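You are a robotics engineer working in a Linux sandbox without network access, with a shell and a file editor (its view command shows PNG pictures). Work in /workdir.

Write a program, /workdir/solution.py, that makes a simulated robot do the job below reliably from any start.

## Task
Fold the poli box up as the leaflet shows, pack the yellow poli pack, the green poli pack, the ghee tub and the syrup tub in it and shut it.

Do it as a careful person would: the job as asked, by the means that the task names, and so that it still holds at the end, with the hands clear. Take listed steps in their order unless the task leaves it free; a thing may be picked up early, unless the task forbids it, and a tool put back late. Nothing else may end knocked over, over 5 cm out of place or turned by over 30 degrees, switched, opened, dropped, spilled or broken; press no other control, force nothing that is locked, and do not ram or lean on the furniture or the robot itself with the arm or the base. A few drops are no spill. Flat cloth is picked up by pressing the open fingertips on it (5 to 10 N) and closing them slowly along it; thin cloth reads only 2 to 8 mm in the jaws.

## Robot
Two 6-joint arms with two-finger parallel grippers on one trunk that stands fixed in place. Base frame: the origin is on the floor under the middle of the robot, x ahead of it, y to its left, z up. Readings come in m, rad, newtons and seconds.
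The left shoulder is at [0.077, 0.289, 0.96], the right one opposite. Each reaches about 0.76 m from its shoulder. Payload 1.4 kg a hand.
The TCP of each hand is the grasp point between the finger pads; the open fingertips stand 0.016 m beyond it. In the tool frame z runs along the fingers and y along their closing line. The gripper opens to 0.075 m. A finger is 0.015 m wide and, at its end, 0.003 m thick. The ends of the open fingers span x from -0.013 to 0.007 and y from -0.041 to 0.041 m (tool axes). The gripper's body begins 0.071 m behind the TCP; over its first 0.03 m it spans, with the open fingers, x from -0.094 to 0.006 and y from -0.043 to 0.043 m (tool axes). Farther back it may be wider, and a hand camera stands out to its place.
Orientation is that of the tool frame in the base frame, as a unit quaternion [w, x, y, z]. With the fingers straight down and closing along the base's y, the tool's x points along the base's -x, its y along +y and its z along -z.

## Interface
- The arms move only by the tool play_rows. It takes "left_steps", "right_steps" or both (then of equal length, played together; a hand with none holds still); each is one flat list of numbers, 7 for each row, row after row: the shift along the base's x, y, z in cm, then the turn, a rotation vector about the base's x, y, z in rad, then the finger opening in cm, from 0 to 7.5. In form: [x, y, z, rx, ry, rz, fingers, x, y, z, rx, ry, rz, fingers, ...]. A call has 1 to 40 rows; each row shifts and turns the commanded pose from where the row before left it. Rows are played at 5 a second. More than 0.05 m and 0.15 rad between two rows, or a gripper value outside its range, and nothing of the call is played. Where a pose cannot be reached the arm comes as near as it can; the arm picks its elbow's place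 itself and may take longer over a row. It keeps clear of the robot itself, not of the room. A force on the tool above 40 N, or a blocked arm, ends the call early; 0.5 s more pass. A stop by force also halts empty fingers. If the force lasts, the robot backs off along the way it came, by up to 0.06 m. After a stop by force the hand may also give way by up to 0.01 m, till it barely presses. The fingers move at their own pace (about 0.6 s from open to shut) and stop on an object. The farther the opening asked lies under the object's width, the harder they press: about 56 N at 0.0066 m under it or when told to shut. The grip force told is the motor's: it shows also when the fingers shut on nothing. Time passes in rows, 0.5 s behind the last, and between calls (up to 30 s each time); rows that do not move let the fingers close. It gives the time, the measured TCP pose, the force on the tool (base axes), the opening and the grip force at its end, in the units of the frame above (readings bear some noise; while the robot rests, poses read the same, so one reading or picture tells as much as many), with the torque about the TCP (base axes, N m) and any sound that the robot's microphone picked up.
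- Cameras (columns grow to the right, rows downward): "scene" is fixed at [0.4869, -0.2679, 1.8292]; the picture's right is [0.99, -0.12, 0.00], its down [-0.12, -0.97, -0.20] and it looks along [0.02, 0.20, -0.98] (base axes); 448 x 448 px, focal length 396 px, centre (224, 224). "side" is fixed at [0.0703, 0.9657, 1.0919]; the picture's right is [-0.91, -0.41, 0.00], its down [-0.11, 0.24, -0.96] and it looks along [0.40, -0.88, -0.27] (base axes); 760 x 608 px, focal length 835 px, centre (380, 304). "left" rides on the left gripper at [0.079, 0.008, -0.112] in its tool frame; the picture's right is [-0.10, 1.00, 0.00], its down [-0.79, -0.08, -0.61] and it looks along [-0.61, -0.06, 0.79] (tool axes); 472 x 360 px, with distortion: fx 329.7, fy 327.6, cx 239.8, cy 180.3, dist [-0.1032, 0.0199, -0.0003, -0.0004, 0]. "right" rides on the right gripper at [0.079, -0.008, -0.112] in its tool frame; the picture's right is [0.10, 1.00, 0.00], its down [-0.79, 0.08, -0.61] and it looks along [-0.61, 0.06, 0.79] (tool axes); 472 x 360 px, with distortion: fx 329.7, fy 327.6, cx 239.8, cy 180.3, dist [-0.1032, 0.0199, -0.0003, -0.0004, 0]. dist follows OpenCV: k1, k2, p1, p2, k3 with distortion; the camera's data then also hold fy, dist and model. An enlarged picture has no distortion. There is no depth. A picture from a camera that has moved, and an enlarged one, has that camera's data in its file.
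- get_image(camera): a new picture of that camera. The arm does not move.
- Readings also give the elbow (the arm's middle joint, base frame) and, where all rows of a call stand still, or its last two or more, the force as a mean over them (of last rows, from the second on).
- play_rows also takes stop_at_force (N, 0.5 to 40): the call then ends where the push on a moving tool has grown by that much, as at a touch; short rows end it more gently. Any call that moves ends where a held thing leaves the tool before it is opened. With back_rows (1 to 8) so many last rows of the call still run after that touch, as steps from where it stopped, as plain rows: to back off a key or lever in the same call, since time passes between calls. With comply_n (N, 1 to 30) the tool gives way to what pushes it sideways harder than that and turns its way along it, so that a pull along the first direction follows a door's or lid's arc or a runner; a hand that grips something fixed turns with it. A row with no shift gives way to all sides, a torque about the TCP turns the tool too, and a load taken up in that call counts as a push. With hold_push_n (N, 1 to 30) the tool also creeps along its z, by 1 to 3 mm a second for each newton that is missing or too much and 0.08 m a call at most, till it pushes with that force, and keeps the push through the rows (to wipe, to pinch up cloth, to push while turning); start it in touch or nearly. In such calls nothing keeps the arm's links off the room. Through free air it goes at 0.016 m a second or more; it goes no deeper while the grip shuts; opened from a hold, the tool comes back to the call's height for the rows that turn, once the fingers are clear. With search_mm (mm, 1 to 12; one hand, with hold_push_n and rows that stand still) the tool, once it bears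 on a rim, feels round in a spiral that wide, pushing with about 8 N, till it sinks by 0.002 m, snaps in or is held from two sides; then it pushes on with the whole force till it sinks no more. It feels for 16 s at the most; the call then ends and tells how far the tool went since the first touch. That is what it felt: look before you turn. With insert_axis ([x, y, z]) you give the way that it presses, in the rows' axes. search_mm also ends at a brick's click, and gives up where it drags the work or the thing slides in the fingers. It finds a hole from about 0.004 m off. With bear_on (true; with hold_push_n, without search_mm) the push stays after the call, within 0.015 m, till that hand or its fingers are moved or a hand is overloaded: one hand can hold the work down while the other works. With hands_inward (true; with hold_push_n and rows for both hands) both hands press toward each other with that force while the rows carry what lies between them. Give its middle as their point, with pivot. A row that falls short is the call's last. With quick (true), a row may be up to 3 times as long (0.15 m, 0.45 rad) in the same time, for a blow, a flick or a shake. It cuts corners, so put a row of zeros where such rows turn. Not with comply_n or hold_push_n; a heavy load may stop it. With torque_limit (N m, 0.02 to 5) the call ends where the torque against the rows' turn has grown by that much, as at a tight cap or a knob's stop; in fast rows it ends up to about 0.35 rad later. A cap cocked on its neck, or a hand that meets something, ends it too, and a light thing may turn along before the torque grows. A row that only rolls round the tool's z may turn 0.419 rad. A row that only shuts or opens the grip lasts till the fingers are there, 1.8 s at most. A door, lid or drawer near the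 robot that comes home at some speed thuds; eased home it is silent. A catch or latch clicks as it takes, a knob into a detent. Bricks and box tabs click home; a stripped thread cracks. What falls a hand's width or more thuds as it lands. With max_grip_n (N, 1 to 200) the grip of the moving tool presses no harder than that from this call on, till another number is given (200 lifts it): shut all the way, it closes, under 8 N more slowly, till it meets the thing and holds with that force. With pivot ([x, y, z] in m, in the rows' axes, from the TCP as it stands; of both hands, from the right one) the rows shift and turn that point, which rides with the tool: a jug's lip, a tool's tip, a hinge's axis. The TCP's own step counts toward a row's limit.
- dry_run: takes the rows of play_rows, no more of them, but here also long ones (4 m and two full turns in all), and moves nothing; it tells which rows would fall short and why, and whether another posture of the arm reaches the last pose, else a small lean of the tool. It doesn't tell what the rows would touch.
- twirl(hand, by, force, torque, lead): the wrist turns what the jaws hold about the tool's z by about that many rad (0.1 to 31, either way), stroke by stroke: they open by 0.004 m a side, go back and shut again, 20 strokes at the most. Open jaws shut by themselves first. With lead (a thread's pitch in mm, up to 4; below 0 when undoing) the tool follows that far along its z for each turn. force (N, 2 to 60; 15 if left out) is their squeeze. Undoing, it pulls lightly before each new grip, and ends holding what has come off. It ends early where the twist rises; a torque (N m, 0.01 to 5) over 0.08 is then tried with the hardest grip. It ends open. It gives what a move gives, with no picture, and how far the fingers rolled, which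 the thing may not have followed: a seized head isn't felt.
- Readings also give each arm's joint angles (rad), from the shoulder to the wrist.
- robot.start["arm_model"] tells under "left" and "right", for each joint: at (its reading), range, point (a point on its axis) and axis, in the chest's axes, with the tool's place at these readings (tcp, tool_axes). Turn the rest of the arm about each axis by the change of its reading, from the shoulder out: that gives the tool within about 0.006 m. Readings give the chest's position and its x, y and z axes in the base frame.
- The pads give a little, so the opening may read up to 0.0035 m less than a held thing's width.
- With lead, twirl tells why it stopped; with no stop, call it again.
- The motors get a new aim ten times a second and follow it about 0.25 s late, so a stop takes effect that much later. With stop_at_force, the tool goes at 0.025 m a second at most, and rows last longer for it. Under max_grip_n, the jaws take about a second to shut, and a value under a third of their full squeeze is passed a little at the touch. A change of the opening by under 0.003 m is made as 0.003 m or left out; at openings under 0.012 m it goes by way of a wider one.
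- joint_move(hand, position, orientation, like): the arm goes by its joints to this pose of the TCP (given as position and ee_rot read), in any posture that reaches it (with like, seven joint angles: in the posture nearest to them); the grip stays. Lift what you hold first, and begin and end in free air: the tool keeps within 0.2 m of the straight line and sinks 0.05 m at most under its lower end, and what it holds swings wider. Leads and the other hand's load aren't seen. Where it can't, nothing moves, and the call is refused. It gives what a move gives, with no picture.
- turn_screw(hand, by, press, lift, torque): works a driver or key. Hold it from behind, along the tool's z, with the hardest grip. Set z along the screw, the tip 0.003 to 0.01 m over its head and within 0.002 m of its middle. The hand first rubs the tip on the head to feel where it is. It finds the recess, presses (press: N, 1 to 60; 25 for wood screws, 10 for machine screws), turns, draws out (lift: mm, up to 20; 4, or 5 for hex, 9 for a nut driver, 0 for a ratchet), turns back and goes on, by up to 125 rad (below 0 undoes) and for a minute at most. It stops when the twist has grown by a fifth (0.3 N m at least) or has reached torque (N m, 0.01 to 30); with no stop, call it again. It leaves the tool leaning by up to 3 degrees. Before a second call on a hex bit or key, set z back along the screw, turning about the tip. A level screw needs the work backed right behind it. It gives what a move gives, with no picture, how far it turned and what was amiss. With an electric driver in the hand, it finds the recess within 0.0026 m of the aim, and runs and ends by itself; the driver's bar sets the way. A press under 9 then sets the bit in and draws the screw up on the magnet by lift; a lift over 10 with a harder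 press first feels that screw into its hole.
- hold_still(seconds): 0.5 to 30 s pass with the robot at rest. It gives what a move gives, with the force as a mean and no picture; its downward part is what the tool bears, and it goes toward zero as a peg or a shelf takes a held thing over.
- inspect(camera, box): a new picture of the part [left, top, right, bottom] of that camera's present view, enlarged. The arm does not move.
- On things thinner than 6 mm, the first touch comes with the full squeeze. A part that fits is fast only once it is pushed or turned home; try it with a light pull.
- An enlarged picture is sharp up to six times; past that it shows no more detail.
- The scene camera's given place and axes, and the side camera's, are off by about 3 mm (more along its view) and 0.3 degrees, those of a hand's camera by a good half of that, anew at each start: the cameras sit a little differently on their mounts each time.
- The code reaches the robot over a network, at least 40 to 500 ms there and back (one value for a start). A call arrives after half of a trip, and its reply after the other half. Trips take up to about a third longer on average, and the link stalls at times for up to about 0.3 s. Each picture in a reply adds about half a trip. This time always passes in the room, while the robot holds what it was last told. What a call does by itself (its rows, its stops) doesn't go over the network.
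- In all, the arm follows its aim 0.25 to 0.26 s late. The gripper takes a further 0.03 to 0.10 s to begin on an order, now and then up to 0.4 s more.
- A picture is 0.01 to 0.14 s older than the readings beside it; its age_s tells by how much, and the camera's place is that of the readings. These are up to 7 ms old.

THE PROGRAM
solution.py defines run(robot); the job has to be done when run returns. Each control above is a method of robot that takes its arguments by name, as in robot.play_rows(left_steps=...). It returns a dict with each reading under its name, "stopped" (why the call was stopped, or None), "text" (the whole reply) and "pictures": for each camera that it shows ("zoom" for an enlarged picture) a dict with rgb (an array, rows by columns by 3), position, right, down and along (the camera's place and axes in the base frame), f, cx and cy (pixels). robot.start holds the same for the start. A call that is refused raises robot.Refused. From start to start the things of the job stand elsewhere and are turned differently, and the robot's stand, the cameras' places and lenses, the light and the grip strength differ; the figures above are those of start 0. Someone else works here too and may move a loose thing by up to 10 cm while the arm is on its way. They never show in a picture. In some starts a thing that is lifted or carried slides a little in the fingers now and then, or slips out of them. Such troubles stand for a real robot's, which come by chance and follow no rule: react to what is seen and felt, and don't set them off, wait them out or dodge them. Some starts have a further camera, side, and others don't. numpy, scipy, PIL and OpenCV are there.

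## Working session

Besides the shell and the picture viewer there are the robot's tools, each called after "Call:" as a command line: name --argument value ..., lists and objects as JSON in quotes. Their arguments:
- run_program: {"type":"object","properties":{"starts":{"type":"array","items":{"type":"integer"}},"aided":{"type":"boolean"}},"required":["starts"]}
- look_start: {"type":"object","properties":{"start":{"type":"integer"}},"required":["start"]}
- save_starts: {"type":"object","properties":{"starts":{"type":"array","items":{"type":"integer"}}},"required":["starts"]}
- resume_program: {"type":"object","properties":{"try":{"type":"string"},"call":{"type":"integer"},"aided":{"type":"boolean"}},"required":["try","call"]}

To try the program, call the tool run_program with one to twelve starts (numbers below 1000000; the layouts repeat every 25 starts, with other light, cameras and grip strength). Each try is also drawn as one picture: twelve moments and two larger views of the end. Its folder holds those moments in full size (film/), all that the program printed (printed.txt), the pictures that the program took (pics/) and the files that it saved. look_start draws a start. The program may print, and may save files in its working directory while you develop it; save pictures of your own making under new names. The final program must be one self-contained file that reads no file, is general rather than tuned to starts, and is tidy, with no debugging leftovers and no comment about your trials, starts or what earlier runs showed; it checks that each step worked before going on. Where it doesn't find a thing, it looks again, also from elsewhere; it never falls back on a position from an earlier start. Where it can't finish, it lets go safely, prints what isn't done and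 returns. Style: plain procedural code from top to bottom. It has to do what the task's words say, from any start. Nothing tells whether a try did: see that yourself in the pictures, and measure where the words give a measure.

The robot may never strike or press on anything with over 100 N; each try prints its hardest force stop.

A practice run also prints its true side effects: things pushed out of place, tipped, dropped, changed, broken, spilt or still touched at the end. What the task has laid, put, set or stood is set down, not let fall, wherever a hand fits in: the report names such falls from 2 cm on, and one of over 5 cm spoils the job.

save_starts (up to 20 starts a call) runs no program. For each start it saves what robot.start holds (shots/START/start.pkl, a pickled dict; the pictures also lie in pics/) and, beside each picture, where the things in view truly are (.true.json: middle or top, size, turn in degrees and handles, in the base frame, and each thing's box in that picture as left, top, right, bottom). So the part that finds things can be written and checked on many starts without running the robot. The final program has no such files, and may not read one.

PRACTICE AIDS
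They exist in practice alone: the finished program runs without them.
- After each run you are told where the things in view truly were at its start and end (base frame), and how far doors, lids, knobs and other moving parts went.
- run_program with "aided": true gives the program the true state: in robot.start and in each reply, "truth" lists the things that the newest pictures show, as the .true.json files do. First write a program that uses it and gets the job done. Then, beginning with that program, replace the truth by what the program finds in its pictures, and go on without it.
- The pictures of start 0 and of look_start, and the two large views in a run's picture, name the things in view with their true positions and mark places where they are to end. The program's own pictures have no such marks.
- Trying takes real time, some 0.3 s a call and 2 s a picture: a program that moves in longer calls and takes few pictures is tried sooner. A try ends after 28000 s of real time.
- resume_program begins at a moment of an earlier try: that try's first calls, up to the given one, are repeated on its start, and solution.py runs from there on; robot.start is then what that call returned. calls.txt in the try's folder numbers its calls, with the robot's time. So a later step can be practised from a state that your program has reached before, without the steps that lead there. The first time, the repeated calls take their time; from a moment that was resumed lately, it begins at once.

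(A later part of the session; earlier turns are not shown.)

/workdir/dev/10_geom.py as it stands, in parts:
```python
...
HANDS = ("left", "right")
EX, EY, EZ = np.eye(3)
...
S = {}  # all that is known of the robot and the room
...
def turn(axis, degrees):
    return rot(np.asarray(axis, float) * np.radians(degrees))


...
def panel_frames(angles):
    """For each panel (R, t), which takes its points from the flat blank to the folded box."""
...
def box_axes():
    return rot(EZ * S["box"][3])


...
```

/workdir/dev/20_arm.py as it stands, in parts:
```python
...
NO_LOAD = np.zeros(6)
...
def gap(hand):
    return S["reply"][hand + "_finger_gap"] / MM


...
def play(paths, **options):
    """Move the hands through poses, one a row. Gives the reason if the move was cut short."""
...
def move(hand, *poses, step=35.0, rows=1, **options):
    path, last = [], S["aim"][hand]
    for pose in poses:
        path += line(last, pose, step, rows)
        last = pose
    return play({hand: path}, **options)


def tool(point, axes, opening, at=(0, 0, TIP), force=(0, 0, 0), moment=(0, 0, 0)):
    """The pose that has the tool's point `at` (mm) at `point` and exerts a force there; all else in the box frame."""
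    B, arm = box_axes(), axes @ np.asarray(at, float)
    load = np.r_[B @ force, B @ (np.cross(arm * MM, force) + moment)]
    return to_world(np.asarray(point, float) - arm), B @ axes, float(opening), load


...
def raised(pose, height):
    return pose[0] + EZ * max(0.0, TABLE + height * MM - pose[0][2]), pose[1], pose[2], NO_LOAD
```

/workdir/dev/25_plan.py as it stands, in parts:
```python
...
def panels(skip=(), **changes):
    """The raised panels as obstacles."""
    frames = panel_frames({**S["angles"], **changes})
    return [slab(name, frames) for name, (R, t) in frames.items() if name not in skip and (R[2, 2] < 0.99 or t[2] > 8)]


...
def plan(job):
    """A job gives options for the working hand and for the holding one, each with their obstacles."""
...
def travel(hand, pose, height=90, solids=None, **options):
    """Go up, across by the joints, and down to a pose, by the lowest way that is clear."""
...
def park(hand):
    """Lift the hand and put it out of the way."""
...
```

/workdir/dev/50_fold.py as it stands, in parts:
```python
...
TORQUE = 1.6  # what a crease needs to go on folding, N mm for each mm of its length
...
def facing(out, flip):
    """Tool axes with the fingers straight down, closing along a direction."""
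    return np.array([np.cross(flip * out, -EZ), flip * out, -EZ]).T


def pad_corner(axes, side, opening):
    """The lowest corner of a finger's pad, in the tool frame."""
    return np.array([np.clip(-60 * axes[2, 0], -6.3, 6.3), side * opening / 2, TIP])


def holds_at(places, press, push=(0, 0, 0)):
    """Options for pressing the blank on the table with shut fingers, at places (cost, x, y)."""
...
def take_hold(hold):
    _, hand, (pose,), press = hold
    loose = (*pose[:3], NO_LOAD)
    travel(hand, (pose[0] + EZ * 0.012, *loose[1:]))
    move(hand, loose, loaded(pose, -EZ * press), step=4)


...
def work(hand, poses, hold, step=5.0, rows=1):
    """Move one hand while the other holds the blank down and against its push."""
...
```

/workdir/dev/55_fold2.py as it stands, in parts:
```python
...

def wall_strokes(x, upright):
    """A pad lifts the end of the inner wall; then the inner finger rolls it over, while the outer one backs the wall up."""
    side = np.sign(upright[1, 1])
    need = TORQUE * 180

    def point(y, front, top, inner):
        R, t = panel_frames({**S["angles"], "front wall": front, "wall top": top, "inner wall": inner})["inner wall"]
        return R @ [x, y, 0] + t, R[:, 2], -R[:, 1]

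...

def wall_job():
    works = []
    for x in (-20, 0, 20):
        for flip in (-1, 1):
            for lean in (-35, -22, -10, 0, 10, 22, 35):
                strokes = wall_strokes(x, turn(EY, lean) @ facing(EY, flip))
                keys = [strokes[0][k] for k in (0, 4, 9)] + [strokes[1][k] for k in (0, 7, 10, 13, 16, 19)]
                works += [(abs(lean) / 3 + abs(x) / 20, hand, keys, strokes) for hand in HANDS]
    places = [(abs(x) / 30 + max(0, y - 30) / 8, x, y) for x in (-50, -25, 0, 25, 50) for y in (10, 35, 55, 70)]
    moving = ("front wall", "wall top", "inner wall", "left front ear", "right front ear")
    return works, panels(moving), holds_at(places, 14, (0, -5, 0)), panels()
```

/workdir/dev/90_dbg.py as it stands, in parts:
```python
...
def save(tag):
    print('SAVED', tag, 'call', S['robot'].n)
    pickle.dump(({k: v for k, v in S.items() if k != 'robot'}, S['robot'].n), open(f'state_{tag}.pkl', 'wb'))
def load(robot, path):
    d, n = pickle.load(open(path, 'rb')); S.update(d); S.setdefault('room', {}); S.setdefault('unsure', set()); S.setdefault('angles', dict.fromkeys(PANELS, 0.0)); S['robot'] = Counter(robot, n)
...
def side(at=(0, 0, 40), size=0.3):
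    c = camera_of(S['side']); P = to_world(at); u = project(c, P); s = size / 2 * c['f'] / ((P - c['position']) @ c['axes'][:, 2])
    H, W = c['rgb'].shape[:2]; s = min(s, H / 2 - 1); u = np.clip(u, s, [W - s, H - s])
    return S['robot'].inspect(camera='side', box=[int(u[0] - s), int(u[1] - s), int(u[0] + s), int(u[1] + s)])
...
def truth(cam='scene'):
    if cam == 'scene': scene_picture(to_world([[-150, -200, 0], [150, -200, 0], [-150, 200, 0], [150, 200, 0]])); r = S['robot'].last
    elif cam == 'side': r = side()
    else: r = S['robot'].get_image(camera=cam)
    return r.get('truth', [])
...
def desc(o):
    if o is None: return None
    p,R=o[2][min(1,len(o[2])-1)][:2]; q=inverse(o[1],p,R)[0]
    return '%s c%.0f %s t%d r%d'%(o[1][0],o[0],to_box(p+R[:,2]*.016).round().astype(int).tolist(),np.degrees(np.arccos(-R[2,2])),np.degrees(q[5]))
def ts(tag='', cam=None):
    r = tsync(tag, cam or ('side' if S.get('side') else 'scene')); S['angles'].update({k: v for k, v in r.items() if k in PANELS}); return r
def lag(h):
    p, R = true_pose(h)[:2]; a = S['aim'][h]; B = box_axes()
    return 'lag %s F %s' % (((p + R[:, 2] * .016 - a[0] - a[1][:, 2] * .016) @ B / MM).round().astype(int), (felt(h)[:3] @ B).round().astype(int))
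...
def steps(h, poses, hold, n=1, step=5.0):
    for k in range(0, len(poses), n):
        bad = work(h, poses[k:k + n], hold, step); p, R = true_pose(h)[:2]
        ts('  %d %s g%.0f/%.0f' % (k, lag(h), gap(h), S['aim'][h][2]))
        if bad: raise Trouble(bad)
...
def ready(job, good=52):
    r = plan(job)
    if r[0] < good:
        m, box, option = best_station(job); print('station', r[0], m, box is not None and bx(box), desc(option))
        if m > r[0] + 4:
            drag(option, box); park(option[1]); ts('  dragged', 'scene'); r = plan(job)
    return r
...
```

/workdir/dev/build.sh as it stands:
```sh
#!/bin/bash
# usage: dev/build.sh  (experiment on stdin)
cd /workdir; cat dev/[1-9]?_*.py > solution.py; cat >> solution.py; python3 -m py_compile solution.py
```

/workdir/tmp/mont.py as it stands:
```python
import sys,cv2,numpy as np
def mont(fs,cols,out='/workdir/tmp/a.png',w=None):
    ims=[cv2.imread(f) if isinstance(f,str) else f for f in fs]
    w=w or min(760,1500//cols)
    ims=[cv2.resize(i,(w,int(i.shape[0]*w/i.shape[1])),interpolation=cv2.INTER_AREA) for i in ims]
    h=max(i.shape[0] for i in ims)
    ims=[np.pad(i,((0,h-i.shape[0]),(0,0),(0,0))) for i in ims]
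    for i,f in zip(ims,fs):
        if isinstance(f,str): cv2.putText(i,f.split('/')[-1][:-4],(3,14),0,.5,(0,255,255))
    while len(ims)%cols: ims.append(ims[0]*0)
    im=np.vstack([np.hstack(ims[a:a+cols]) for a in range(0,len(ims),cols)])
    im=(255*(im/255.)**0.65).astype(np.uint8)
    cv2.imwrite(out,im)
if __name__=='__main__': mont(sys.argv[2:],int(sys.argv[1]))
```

View /workdir/tmp/a.png

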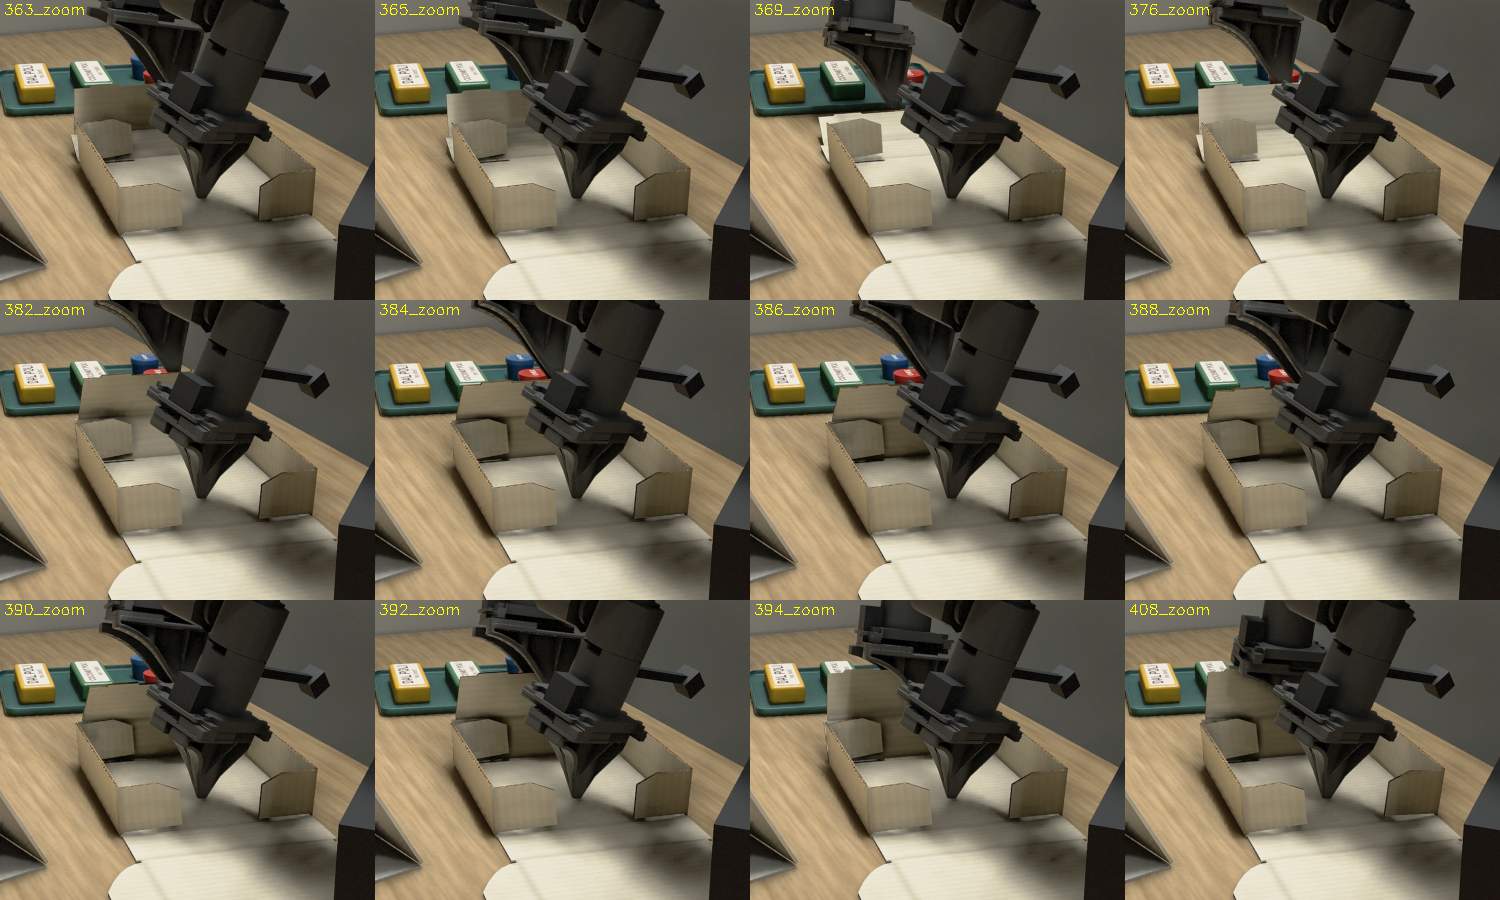

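```bash
cd /workdir; python3 - <<'EOF'
s=open('dev/55_fold2.py').read()
a=s.index('def wall_strokes'); b=s.index('def wall_job')
s=s[:a]+'''def wall_end(x, front, top, inner):
    """A point on the free edge of the inner wall, the wall's normal and the way out along it."""
    R, t = panel_frames({**S["angles"], "front wall": front, "wall top": top, "inner wall": inner})["inner wall"]
    return R @ [x, -198, 0] + t, R[:, 2], -R[:, 1]


def wall_lift(x, upright):
    """A pad bears against the free edge of the flat front wall and lifts it."""
    axes = turn(EX, 3) @ upright

    def pose(front, share=0.0, push=0.0, off=0.0, down=0.0, up=0.0):
        tip = wall_end(x, front, 8 * share, 7 * share)[0] - EY * off + EZ * up
        return tool(tip, axes, 75, pad_corner(axes, -np.sign(upright[1, 1]), 75), EY * push + EZ * (2 * share - down))

    return [pose(0, off=11, up=10), pose(0, off=11), pose(0, off=10, down=4), pose(0, 0, 2, down=4), pose(0, 0, 6.5, down=4),
            pose(0, 0, 6.5), pose(6, 0.5, 6), pose(13, 1, 5), pose(25, 1, 4.3), pose(42, 1, 3.8), pose(30, 0.5, 2), pose(18, off=14)]


def wall_roll(x, upright):
    """The inner finger takes the wall up and rolls it over, while the outer one comes down behind it and backs it up."""
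    need = TORQUE * 180
    front, top, inner = (S["angles"][name] for name in ("front wall", "wall top", "inner wall"))

    def pose(front, top, inner, lever=np.inf, push=0.0, off=0.0):
        total = front + top + inner
        axes = turn(EX, np.interp(total, (190, 255), (15, 0))) @ upright
        end, normal, out = wall_end(x, front, top, inner)
        margin = min(np.interp(total, (150, 190), (19, 11)), end[2] - 3)
        tip = end - margin * (out if total > 90 else EZ) - 1.5 * (normal if total > 90 else EY) - EY * off
        opening = max(0.0, (tip[1] + 96.5 + np.interp(total, (190, 230), (5, 0))) / abs(axes[1, 1]))
        force = normal * need / (lever - margin * (total > 90)) - out * push
        at = pad_corner(axes, np.sign(upright[1, 1]), opening + 3) - EZ * 1.5
        backing = max(0.0, (1.25 * need + np.cross(tip - [x, -96.5, 1.5], force)[0]) / 45) * (total > 190)
        pose = tool(tip, axes, opening, at, force)
        return (*pose[:3], pose[3] + tool(tip, axes, opening, at + axes.T @ ([x, -98, 46] - tip), EY * backing)[3])

    stroke = [pose(front, top, inner, off=14), pose(front, top, inner, push=2.5)]
    stroke += [pose(a, top + 7, inner + 6, 100, np.interp(a, (20, 60), (3, 1))) for a in np.linspace(front + 13, 90, 6)]
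    stroke += [pose(90, a, inner + 11, 59, 2) for a in np.linspace(top + 15, 90, 6)]
    return stroke + [pose(90, 90, a, 46.5) for a in np.linspace(inner + 24, 84, 6)]


'''+s[b:]
a=s.index('def wall_job')
s=s[:a]+'''def wall_job(stroke, keys):
    works = []
    for x in (-20, 0, 20):
        for flip in (-1, 1):
            for lean in (-35, -22, -10, 0, 10, 22, 35):
                poses = stroke(x, turn(EY, lean) @ facing(EY, flip))
                works += [(abs(lean) / 3 + abs(x) / 20, hand, [poses[k] for k in keys], poses) for hand in HANDS]
    places = [(abs(x) / 30 + max(0, y - 30) / 8, x, y) for x in (-50, -25, 0, 25, 50) for y in (10, 35, 55, 70)]
    moving = ("front wall", "wall top", "inner wall", "left front ear", "right front ear")
    return works, panels(moving), holds_at(places, 14, (0, -5, 0)), panels()
'''
open('dev/55_fold2.py','w').write(s)
EOF
cat > /tmp/e.py <<'EOF'
def run(robot):
    load(robot,'/workdir/runs/055_start0/state_fw0.pkl')
    m,w,hold=plan(lambda: wall_job(wall_lift,(0,4,9))); print(m,desc(w),desc(hold)); h=w[1]; first=w[3]
    take_hold(hold); travel(h,first[0],70)
    work(h,first[1:5],hold); ts('in')
    steps(h,first[5:],hold,2); park(h); park(hold[1]); ts('rest')
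    save('fw1')
    m,w,hold=ready(lambda: wall_job(wall_roll,(0,4,7,10,13,16,19))); print(m,desc(w),desc(hold)); h=w[1]; second=w[3]
    take_hold(hold); travel(h,second[0],70)
    steps(h,second[1:],hold)
    save('fw2')
    p=S['aim'][h]; play({h:[(*p[:2],0.0,p[3])]*5},max_grip_n=25); print(S['reply']['text'][-600:]); ts('shut')
    move(h,(*p[:2],30.0,NO_LOAD),rows=4,max_grip_n=200); ts('open'); park(h); park(hold[1]); ts('rest'); ts('rest','scene')
    save('fw3')
EOF
dev/build.sh < /tmp/e.py
```

```text
(no output)
```

Call:
resume_program --try "055_start0" --call 288 --aided true

```text
start 0: the program ran to its end; ended at 966 s after 67 calls; force stops 0; side effects: none; picture: runs/056_start0/film.png
truly, at the start (base frame, m): poli box middle [0.373, 0.09, 0.741], turned 49.0 degrees; poli pack middle [0.678, -0.099, 0.757], turned -55.0 degrees; poli box inside top [0.372, 0.091, 0.743], turned 49.0 degrees; poli pack middle [0.612, -0.145, 0.757], turned -55.0 degrees; ghee tub middle [0.516, -0.156, 0.759], turned -55.0 degrees; syrup tub middle [0.568, -0.23, 0.759], turned -55.0 degrees; poli box back wall middle [0.282, 0.17, 0.741], turned to -0.0 degrees (shut 90.0, open 0.0); poli box left side middle [0.297, 0.003, 0.741], turned to 0.0 degrees (shut 90.0, open 0.0); poli box left back ear middle [0.207, 0.082, 0.741], turned to 0.0 degrees (shut 90.0, open 0.0); poli box right side middle [0.449, 0.178, 0.741], turned to 0.0 degrees (shut 90.0, open 0.0); poli box right back ear middle [0.358, 0.256, 0.741], turned to 0.0 degrees (shut 90.0, open 0.0); poli box front wall middle [0.464, 0.011, 0.741], turned to -0.0 degrees (shut 90.0, open 0.0); poli box left front ear middle [0.39, -0.077, 0.741], turned to -0.0 degrees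 (shut 90.0, open 0.0); poli box lid middle [0.195, 0.245, 0.741], turned to 0.0 degrees (shut 90.0, open 0.0); poli box wall top middle [0.485, -0.007, 0.741], turned to -0.0 degrees (shut 90.0, open 0.0); poli box left lid wing middle [0.123, 0.168, 0.741], turned to 0.0 degrees (shut 90.0, open 0.0)
truly, at the end (base frame, m): poli box middle [0.355, 0.146, 0.741], turned 37.0 degrees; poli pack middle [0.678, -0.099, 0.757], turned -55.0 degrees; poli box inside top [0.354, 0.147, 0.743], turned 37.0 degrees; poli pack middle [0.612, -0.145, 0.757], turned -55.0 degrees; ghee tub middle [0.516, -0.156, 0.759], turned -55.0 degrees; syrup tub middle [0.568, -0.23, 0.759], turned -55.0 degrees
truly, parts that move: poli box back wall turns from 90 (shut) to 0 (open) degrees: -0 at the start, -0 to 0.1 on the way, 0.1 at the end; poli box left side turns from 90 (shut) to 0 (open) degrees: 0 at the start, 0 to 90.3 on the way, 89.5 at the end; poli box left back ear turns from 90 (shut) to 0 (open) degrees: 0 at the start, 0 to 84.4 on the way, 84.2 at the end; poli box right side turns from 90 (shut) to 0 (open) degrees: 0 at the start, 0 to 90.3 on the way, 86.5 at the end; poli box right back ear turns from 90 (shut) to 0 (open) degrees: 0 at the start, 0 to 85 on the way, 84.8 at the end; poli box front wall turns from 90 (shut) to 0 (open) degrees: -0 at the start, -0 to 90.6 on the way, 52.1 at the end; poli box left front ear turns from 90 (shut) to 0 (open) degrees: -0 at the start, -0 to 92.8 on the way, 87 at the end; poli box lid turns from 90 (shut) to 0 (open) degrees: 0 at the start, -0.1 to 0 on the way, -0 at the end
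61.291666666666664 r c4 [-14, -161, 3] t10 r0 l c4 [0, 35, 6] t21 r-91
in #293 LS=89 
  0 lag [-1  4  4] F [0 5 0] g75/75 #295 IW=4 WT=5 FW=7 
  2 lag [-1  6  4] F [-9  3 -1] g75/75 #297 IW=9 WT=10 FW=27 
  4 lag [ 2 13  8] F [-7  0 -2] g75/75 #299 WT=0 IW=0 FW=18 LS=88 
  6 lag [1 1 4] F [-2  0 -1] g75/75 #301  
rest #305  ('moved', [-8.0, 3.0, -1.0], 'tilt', 0)
SAVED fw1 call 305
62.29166666666667 r c3 [6, -149, 69] t17 r0 l c4 [0, 35, 6] t21 r-91
  0 lag [0 4 0] F [-7  3 -1] g0/0 #310  
  1 lag [-1  9  6] F [-8  4 -2] g0/0 #312 IW=4 WT=5 FW=38 
  2 lag [0 8 4] F [-7  4 -2] g0/0 #314 IW=6 WT=7 FW=45 
  3 lag [ 0 10  4] F [-14   3  -4] g0/0 #316 FW=58 RFE=85 LFE=86 
  4 lag [-1  9  1] F [-8  2 -2] g0/0 #318 FW=70 LFE=87 RFE=87 
  5 lag [-2 11  0] F [-9  1 -3] g0/0 #320 IW=5 WT=6 FW=86 LFE=89 RFE=89 
  6 lag [-1  4  0] F [-2  3 -2] g10/10 #322 IW=8 WT=10 FW=91 LFE=90 RFE=90 
  7 lag [-1  9 -3] F [-2  4 -4] g17/17 #324 IW=13 WT=24 
  8 lag [-1  8 -3] F [-7  2 -6] g25/25 #326 WT=37 LFE=91 RFE=92 
  9 lag [-2  7 -6] F [ 0  1 -5] g33/32 #328 WT=54 LFE=92 RFE=94 
  10 lag [-1  1 -5] F [-1  0 -6] g39/40 #330 WT=65 
  11 lag [-1 -7 -7] F [-9 -2 -6] g46/46 #332 WT=89 IW=11 FW=88 LFE=91 RFE=93 LS=89 RS=89 
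  12 lag [-3  6 -6] F [-1  1 -4] g49/49 #334 IW=10 WT=96 FW=91 LS=90 RS=90 
  13 lag [-3  2 -4] F [-6 -1 -7] g45/45 #336 WT=98 IW=18 
  14 lag [-3  2 -1] F [-3  0 -7] g39/40 #338 IW=25 LFE=90 RFE=90 
  15 lag [-4  1  0] F [-6 -1 -6] g33/33 #340 IW=36 
  16 lag [-4  1  7] F [-7 -1 -7] g29/29 #342 IW=44 
  17 lag [-3  0 13] F [-3  1 -7] g22/23 #344 IW=57 
  18 lag [-4  2 18] F [-1  2 -6] g18/15 #346 WT=87 IW=75 RS=89 
SAVED fw2 call 346
28, 0.0, 2.492, 0.094, 1.283, -1.628]
left_elbow: [0.1558, 0.2569, 1.2098]
right_position: [0.4108, 0.0795, 0.7796]
right_ee_rot: [0.09, -0.346, 0.933, 0.037]
right_wrist_force: [-0.5, -2.7, 7.6]
right_mean force: [-0.7, -3.06, 6.46]
right_moment: [0.36, 0.4, -0.04]
right_finger_gap: 0.0173
right_finger_force: 26.2
right_joint angles: [0.82, 1.18, 0.0, 0.778, 0.991, 1.585, 0.11]
right_elbow: [0.24, -0.1071, 1.0611]
right joints allow a turn about the tool's z of: [1.745, -1.571]
chest position: [-0.0003, 0.0, 0.9601]
chest axes: [[1.0, 0.0, 0.0002], [0.0, 1.0, 0.0001], [-0.0002, -0.0001, 1.0]]
shut #348 IW=76 
open #350 IW=68 FW=88 WT=88 
rest #354  ('moved', [-2.0, 1.0, 0.0], 'tilt', 0)
rest #355  
SAVED fw3 call 355
```

```bash
cd /workdir; ls runs/056_start0/pics | grep png | tail -12| tr '\n' ' '; f=$(ls runs/056_start0/pics/*png | tail -8); python3 tmp/mont.py 4 $f; grep -n -i "sound\|click" runs/056_start0/*.txt | head
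```

```text
395_zoom.png 397_zoom.png 399_zoom.png 401_zoom.png 404_zoom.png 406_zoom.png 408_zoom.png 410_zoom.png 412_zoom.png 414_zoom.png 418_zoom.png 419_zoom.png 
```

View /workdir/tmp/a.png

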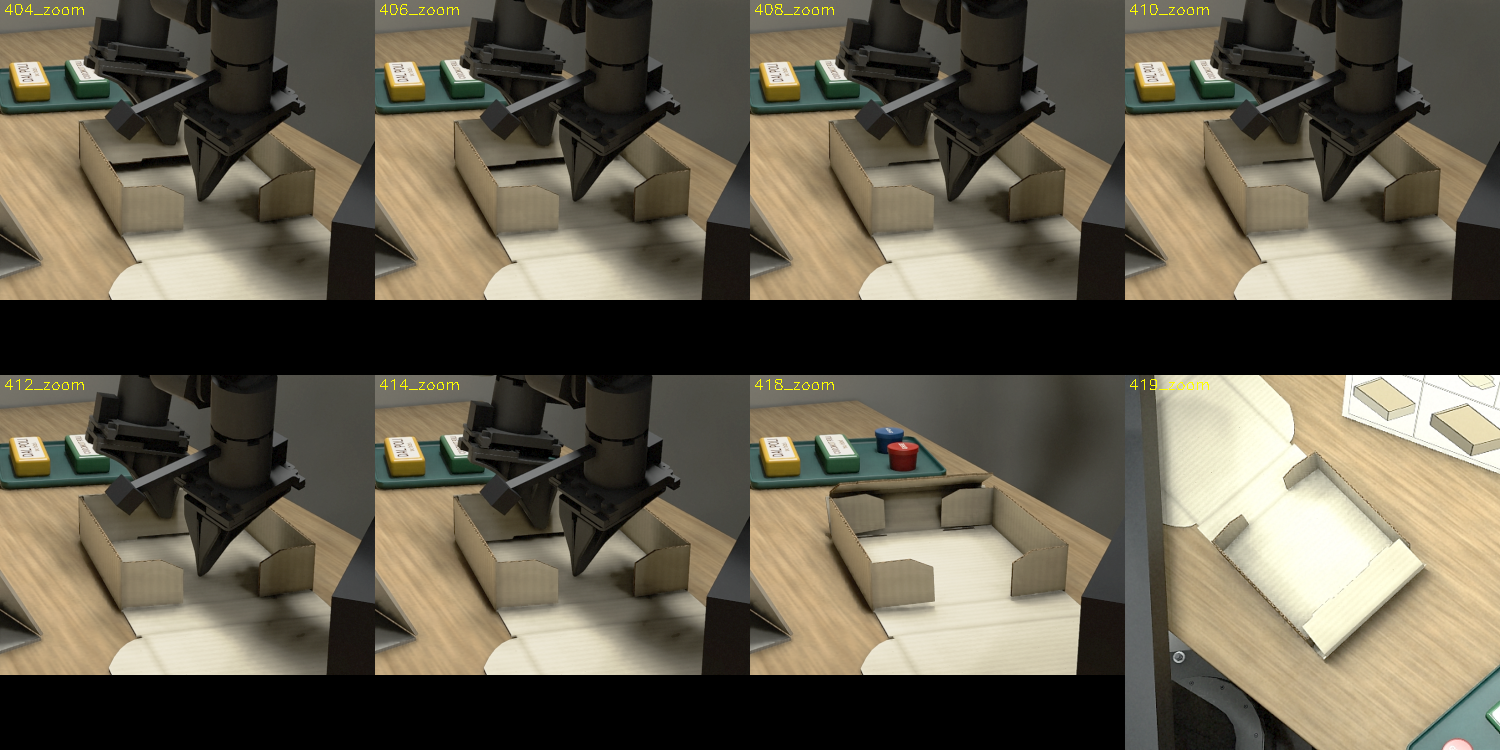

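```bash
cd /workdir; python3 - <<'EOF'
s=open('dev/55_fold2.py').read()
s=s.replace("force = normal * need / (lever - margin * (total > 90)) - out * push\n","force = normal * need / (lever - margin * (total > 90)) - out * push - EZ * np.interp(total, (205, 240), (0, 9))\n")
s=s.replace("for a in np.linspace(inner + 24, 84, 6)]","for a in np.linspace(inner + 24, 76, 6)]")
open('dev/55_fold2.py','w').write(s)
EOF
cat > /tmp/e.py <<'EOF'
def snd(): return [l for l in S['reply']['text'].split('\n') if 'sound' in l or 'click' in l or 'hear' in l]
def run(robot):
    load(robot,'/workdir/runs/056_start0/state_fw1.pkl')
    m,w,hold=ready(lambda: wall_job(wall_roll,(0,4,7,10,13,16,19))); print(m,desc(w),desc(hold)); h=w[1]; second=w[3]
    take_hold(hold); travel(h,second[0],70)
    work(h,second[1:14],hold); ts(lag(h))
    steps(h,second[14:],hold)
    save('fw2')
    p=S['aim'][h]
    for g in (15,25,40,200):
        play({h:[(*p[:2],0.0,p[3])]*5},max_grip_n=g); print(snd(), gap(h), lag(h)); ts('shut')
    move(h,(*p[:2],30.0,NO_LOAD),rows=4,max_grip_n=200); ts('open'); park(h); park(hold[1]); ts('rest'); ts('rest','scene')
    save('fw3')
EOF
dev/build.sh < /tmp/e.py
```

```text
(no output)
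```

Call:
resume_program --try "056_start0" --call 305 --aided true

```text
start 0: the program ran to its end; ended at 957 s after 33 calls; force stops 0; side effects: none; picture: runs/057_start0/film.png
truly, at the start (base frame, m): poli box middle [0.373, 0.09, 0.741], turned 49.0 degrees; poli pack middle [0.678, -0.099, 0.757], turned -55.0 degrees; poli box inside top [0.372, 0.091, 0.743], turned 49.0 degrees; poli pack middle [0.612, -0.145, 0.757], turned -55.0 degrees; ghee tub middle [0.516, -0.156, 0.759], turned -55.0 degrees; syrup tub middle [0.568, -0.23, 0.759], turned -55.0 degrees; poli box back wall middle [0.282, 0.17, 0.741], turned to -0.0 degrees (shut 90.0, open 0.0); poli box left side middle [0.297, 0.003, 0.741], turned to 0.0 degrees (shut 90.0, open 0.0); poli box left back ear middle [0.207, 0.082, 0.741], turned to 0.0 degrees (shut 90.0, open 0.0); poli box right side middle [0.449, 0.178, 0.741], turned to 0.0 degrees (shut 90.0, open 0.0); poli box right back ear middle [0.358, 0.256, 0.741], turned to 0.0 degrees (shut 90.0, open 0.0); poli box front wall middle [0.464, 0.011, 0.741], turned to -0.0 degrees (shut 90.0, open 0.0); poli box left front ear middle [0.39, -0.077, 0.741], turned to -0.0 degrees (shut 90.0, open 0.0); poli box lid middle [0.195, 0.245, 0.741], turned to 0.0 degrees (shut 90.0, open 0.0); poli box wall top middle [0.485, -0.007, 0.741], turned to -0.0 degrees (shut 90.0, open 0.0); poli box left lid wing middle [0.123, 0.168, 0.741], turned to 0.0 degrees (shut 90.0, open 0.0)
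truly, at the end (base frame, m): poli box middle [0.347, 0.15, 0.741], turned 37.0 degrees; poli pack middle [0.678, -0.099, 0.757], turned -55.0 degrees; poli box inside top [0.346, 0.151, 0.743], turned 37.0 degrees; poli pack middle [0.612, -0.145, 0.757], turned -55.0 degrees; ghee tub middle [0.516, -0.156, 0.759], turned -55.0 degrees; syrup tub middle [0.568, -0.23, 0.759], turned -55.0 degrees
truly, parts that move: poli box back wall turns from 90 (shut) to 0 (open) degrees: -0 at the start, -0 to 0.1 on the way, 0.1 at the end; poli box left side turns from 90 (shut) to 0 (open) degrees: 0 at the start, 0 to 90.2 on the way, 90.1 at the end; poli box left back ear turns from 90 (shut) to 0 (open) degrees: 0 at the start, 0 to 84.4 on the way, 84.2 at the end; poli box right side turns from 90 (shut) to 0 (open) degrees: 0 at the start, 0 to 90.2 on the way, 88.6 at the end; poli box right back ear turns from 90 (shut) to 0 (open) degrees: 0 at the start, 0 to 85 on the way, 84.8 at the end; poli box front wall turns from 90 (shut) to 0 (open) degrees: -0 at the start, -0 to 90.6 on the way, 89.6 at the end; poli box left front ear turns from 90 (shut) to 0 (open) degrees: -0 at the start, -0 to 92.3 on the way, 89.6 at the end; poli box lid turns from 90 (shut) to 0 (open) degrees: 0 at the start, -0.1 to 0 on the way, -0 at the end
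62.29166666666667 r c3 [6, -149, 69] t17 r0 l c4 [0, 35, 6] t21 r-91
lag [-3  5 -3] F [-5  1 -5] #311 WT=94 IW=10 FW=91 LFE=92 RFE=92 LS=90 RS=90 
  0 lag [-3  2 -5] F [ 0  0 -6] g44/45 #313 WT=98 IW=19 LFE=91 RFE=91 
  1 lag [ -3  -6 -12] F [-12  -3  -7] g42/40 #315 IW=44 RFE=90 
  2 lag [ -9  -9 -22] F [-6 -4 -5] g35/35 #317 IW=59 
  3 lag [ -8  -5 -16] F [-4 -5 -8] g30/31 #319  
  4 lag [-8 -4 -9] F [ -4  -4 -10] g24/27 #321 FW=89 IW=83 WT=82 
  5 lag [-9 -2 -4] F [-13  -5 -11] g21/21 #323  
SAVED fw2 call 323
[] 20.7 lag [-8 -2 -4] F [ -9  -4 -11]
shut #325 IW=84 WT=81 RS=89 
[] 16.0 lag [-8 -4 -3] F [ -2  -3 -10]
shut #327 FW=90 IW=104 WT=69 
[] 8.8 lag [-8 -8 -3] F [-10  -4 -11]
shut #329 IW=109 WT=71 
[] 8.5 lag [-8 -8 -4] F [ -9  -4 -11]
shut #331  
open #333 IW=103 WT=76 
rest #337  ('moved', [-10.0, 5.0, 0.0], 'tilt', 0)
rest #338  
SAVED fw3 call 338
```

```bash
cd /workdir; cat > /tmp/e.py <<'EOF'
def run(robot):
    load(robot,'/workdir/runs/057_start0/state_fw2.pkl')
    h='right'; p=S['aim'][h]
    for g in (25,40):
        play({h:[(*p[:2],0.0,p[3])]*6},max_grip_n=g); print([k for k in S['reply'] if 'left' not in k and 'right' not in k], [l for l in S['reply']['text'].split('\n') if not l.startswith(('left','right','chest'))]); ts('shut')
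    move(h,(*p[:2],30.0,NO_LOAD),rows=4,max_grip_n=200); ts('open')
    park('left')
    move(h,raised(S['aim'][h],75)); p=S['aim'][h]; play({h:[(*p[:2],0.0,NO_LOAD)]*4})
    R=box_axes().T@p[1]
    move(h,tool((0,-93,55),R,0),tool((0,-93,50),R,0,force=(0,0,-12)),step=5); ts('press '+lag(h)); print([l for l in S['reply']['text'].split('\n') if not l.startswith(('left','right','chest'))])
    move(h,tool((0,-93,70),R,0)); ts('rel')
    park(h); T=truth('side'); print([(t['name'],t.get('now')) for t in T]); side((0,-90,20),0.2)
    T=truth('scene'); print([(t['name'],t.get('now')) for t in T]); ts('','scene')
    save('fw3')
EOF
dev/build.sh < /tmp/e.py
```

```text
(no output)
```

Call:
resume_program --try "057_start0" --call 323 --aided true

```text
start 0: the program ran to its end; ended at 963 s after 19 calls; force stops 0; side effects: none; picture: runs/058_start0/film.png
truly, at the start (base frame, m): poli box middle [0.373, 0.09, 0.741], turned 49.0 degrees; poli pack middle [0.678, -0.099, 0.757], turned -55.0 degrees; poli box inside top [0.372, 0.091, 0.743], turned 49.0 degrees; poli pack middle [0.612, -0.145, 0.757], turned -55.0 degrees; ghee tub middle [0.516, -0.156, 0.759], turned -55.0 degrees; syrup tub middle [0.568, -0.23, 0.759], turned -55.0 degrees; poli box back wall middle [0.282, 0.17, 0.741], turned to -0.0 degrees (shut 90.0, open 0.0); poli box left side middle [0.297, 0.003, 0.741], turned to 0.0 degrees (shut 90.0, open 0.0); poli box left back ear middle [0.207, 0.082, 0.741], turned to 0.0 degrees (shut 90.0, open 0.0); poli box right side middle [0.449, 0.178, 0.741], turned to 0.0 degrees (shut 90.0, open 0.0); poli box right back ear middle [0.358, 0.256, 0.741], turned to 0.0 degrees (shut 90.0, open 0.0); poli box front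 wall middle [0.464, 0.011, 0.741], turned to -0.0 degrees (shut 90.0, open 0.0); poli box left front ear middle [0.39, -0.077, 0.741], turned to -0.0 degrees (shut 90.0, open 0.0); poli box lid middle [0.195, 0.245, 0.741], turned to 0.0 degrees (shut 90.0, open 0.0); poli box wall top middle [0.485, -0.007, 0.741], turned to -0.0 degrees (shut 90.0, open 0.0); poli box left lid wing middle [0.123, 0.168, 0.741], turned to 0.0 degrees (shut 90.0, open 0.0)
truly, at the end (base frame, m): poli box middle [0.344, 0.155, 0.742], turned 37.0 degrees; poli pack middle [0.678, -0.099, 0.757], turned -55.0 degrees; poli box inside top [0.343, 0.156, 0.743], turned 37.0 degrees; poli pack middle [0.612, -0.145, 0.757], turned -55.0 degrees; ghee tub middle [0.516, -0.156, 0.759], turned -55.0 degrees; syrup tub middle [0.568, -0.23, 0.759], turned -55.0 degrees
truly, parts that move: poli box back wall turns from 90 (shut) to 0 (open) degrees: -0 at the start, -0 to 0.1 on the way, -0 at the end; poli box left side turns from 90 (shut) to 0 (open) degrees: 0 at the start, 0 to 90.2 on the way, 90.1 at the end; poli box left back ear turns from 90 (shut) to 0 (open) degrees: 0 at the start, 0 to 84.3 on the way, 84 at the end; poli box right side turns from 90 (shut) to 0 (open) degrees: 0 at the start, 0 to 90.2 on the way, 88.7 at the end; poli box right back ear turns from 90 (shut) to 0 (open) degrees: 0 at the start, 0 to 84.8 on the way, 84.7 at the end; poli box front wall turns from 90 (shut) to 0 (open) degrees: -0 at the start, -0 to 90.6 on the way, 89.5 at the end; poli box left front ear turns from 90 (shut) to 0 (open) degrees: -0 at the start, -0 to 92.3 on the way, 89.6 at the end; poli box lid turns from 90 (shut) to 0 (open) degrees: 0 at the start, 0 to 0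 on the way, -0 at the end
['stopped', 'text', 't', 'chest position', 'chest axes', 'truth', 'pictures'] ['t: 924.3']
shut #325 FW=90 IW=102 WT=70 RS=88 
['stopped', 'text', 't', 'chest position', 'chest axes', 'truth', 'pictures'] ['t: 927.1']
shut #327 IW=109 
open #329 IW=102 WT=77 
press lag [-26  -8 -44] F [1 1 0] #335 IW=100 WT=78 ('moved', [-12.0, 8.0, 0.0], 'tilt', 0)
['t: 948.8']
rel #337  ('moved', [-1.0, 2.0, 0.0], 'tilt', 0)
[('poli box', None), ('poli pack', None), ('poli box inside', None), ('poli pack', None), ('ghee tub', None), ('syrup tub', None)]
[('poli box', None), ('poli pack', None), ('poli box inside', None), ('poli pack', None), ('ghee tub', None), ('syrup tub', None)]
 #342  
SAVED fw3 call 342
```

```bash
cd /workdir
f=$(ls runs/058_start0/pics/*png | tail -6); python3 tmp/mont.py 3 $f; tail -22 runs/058_start0/calls.txt | cut -c1-200
```

```text
321 919.8 s inspect
322 921.4 s play_rows
323 921.9 s inspect
324 924.3 s play_rows
325 924.7 s inspect
326 927.1 s play_rows
327 927.6 s inspect
328 930.5 s play_rows
329 930.9 s inspect
330 940.2 s play_rows
331 942.2 s play_rows
332 943.6 s play_rows
333 945.6 s play_rows
334 948.8 s play_rows
335 949.3 s inspect
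336 952.0 s play_rows
337 952.5 s inspect
338 959.8 s play_rows
339 960.3 s inspect
340 961.0 s inspect
341 961.7 s inspect
342 962.3 s inspect
```

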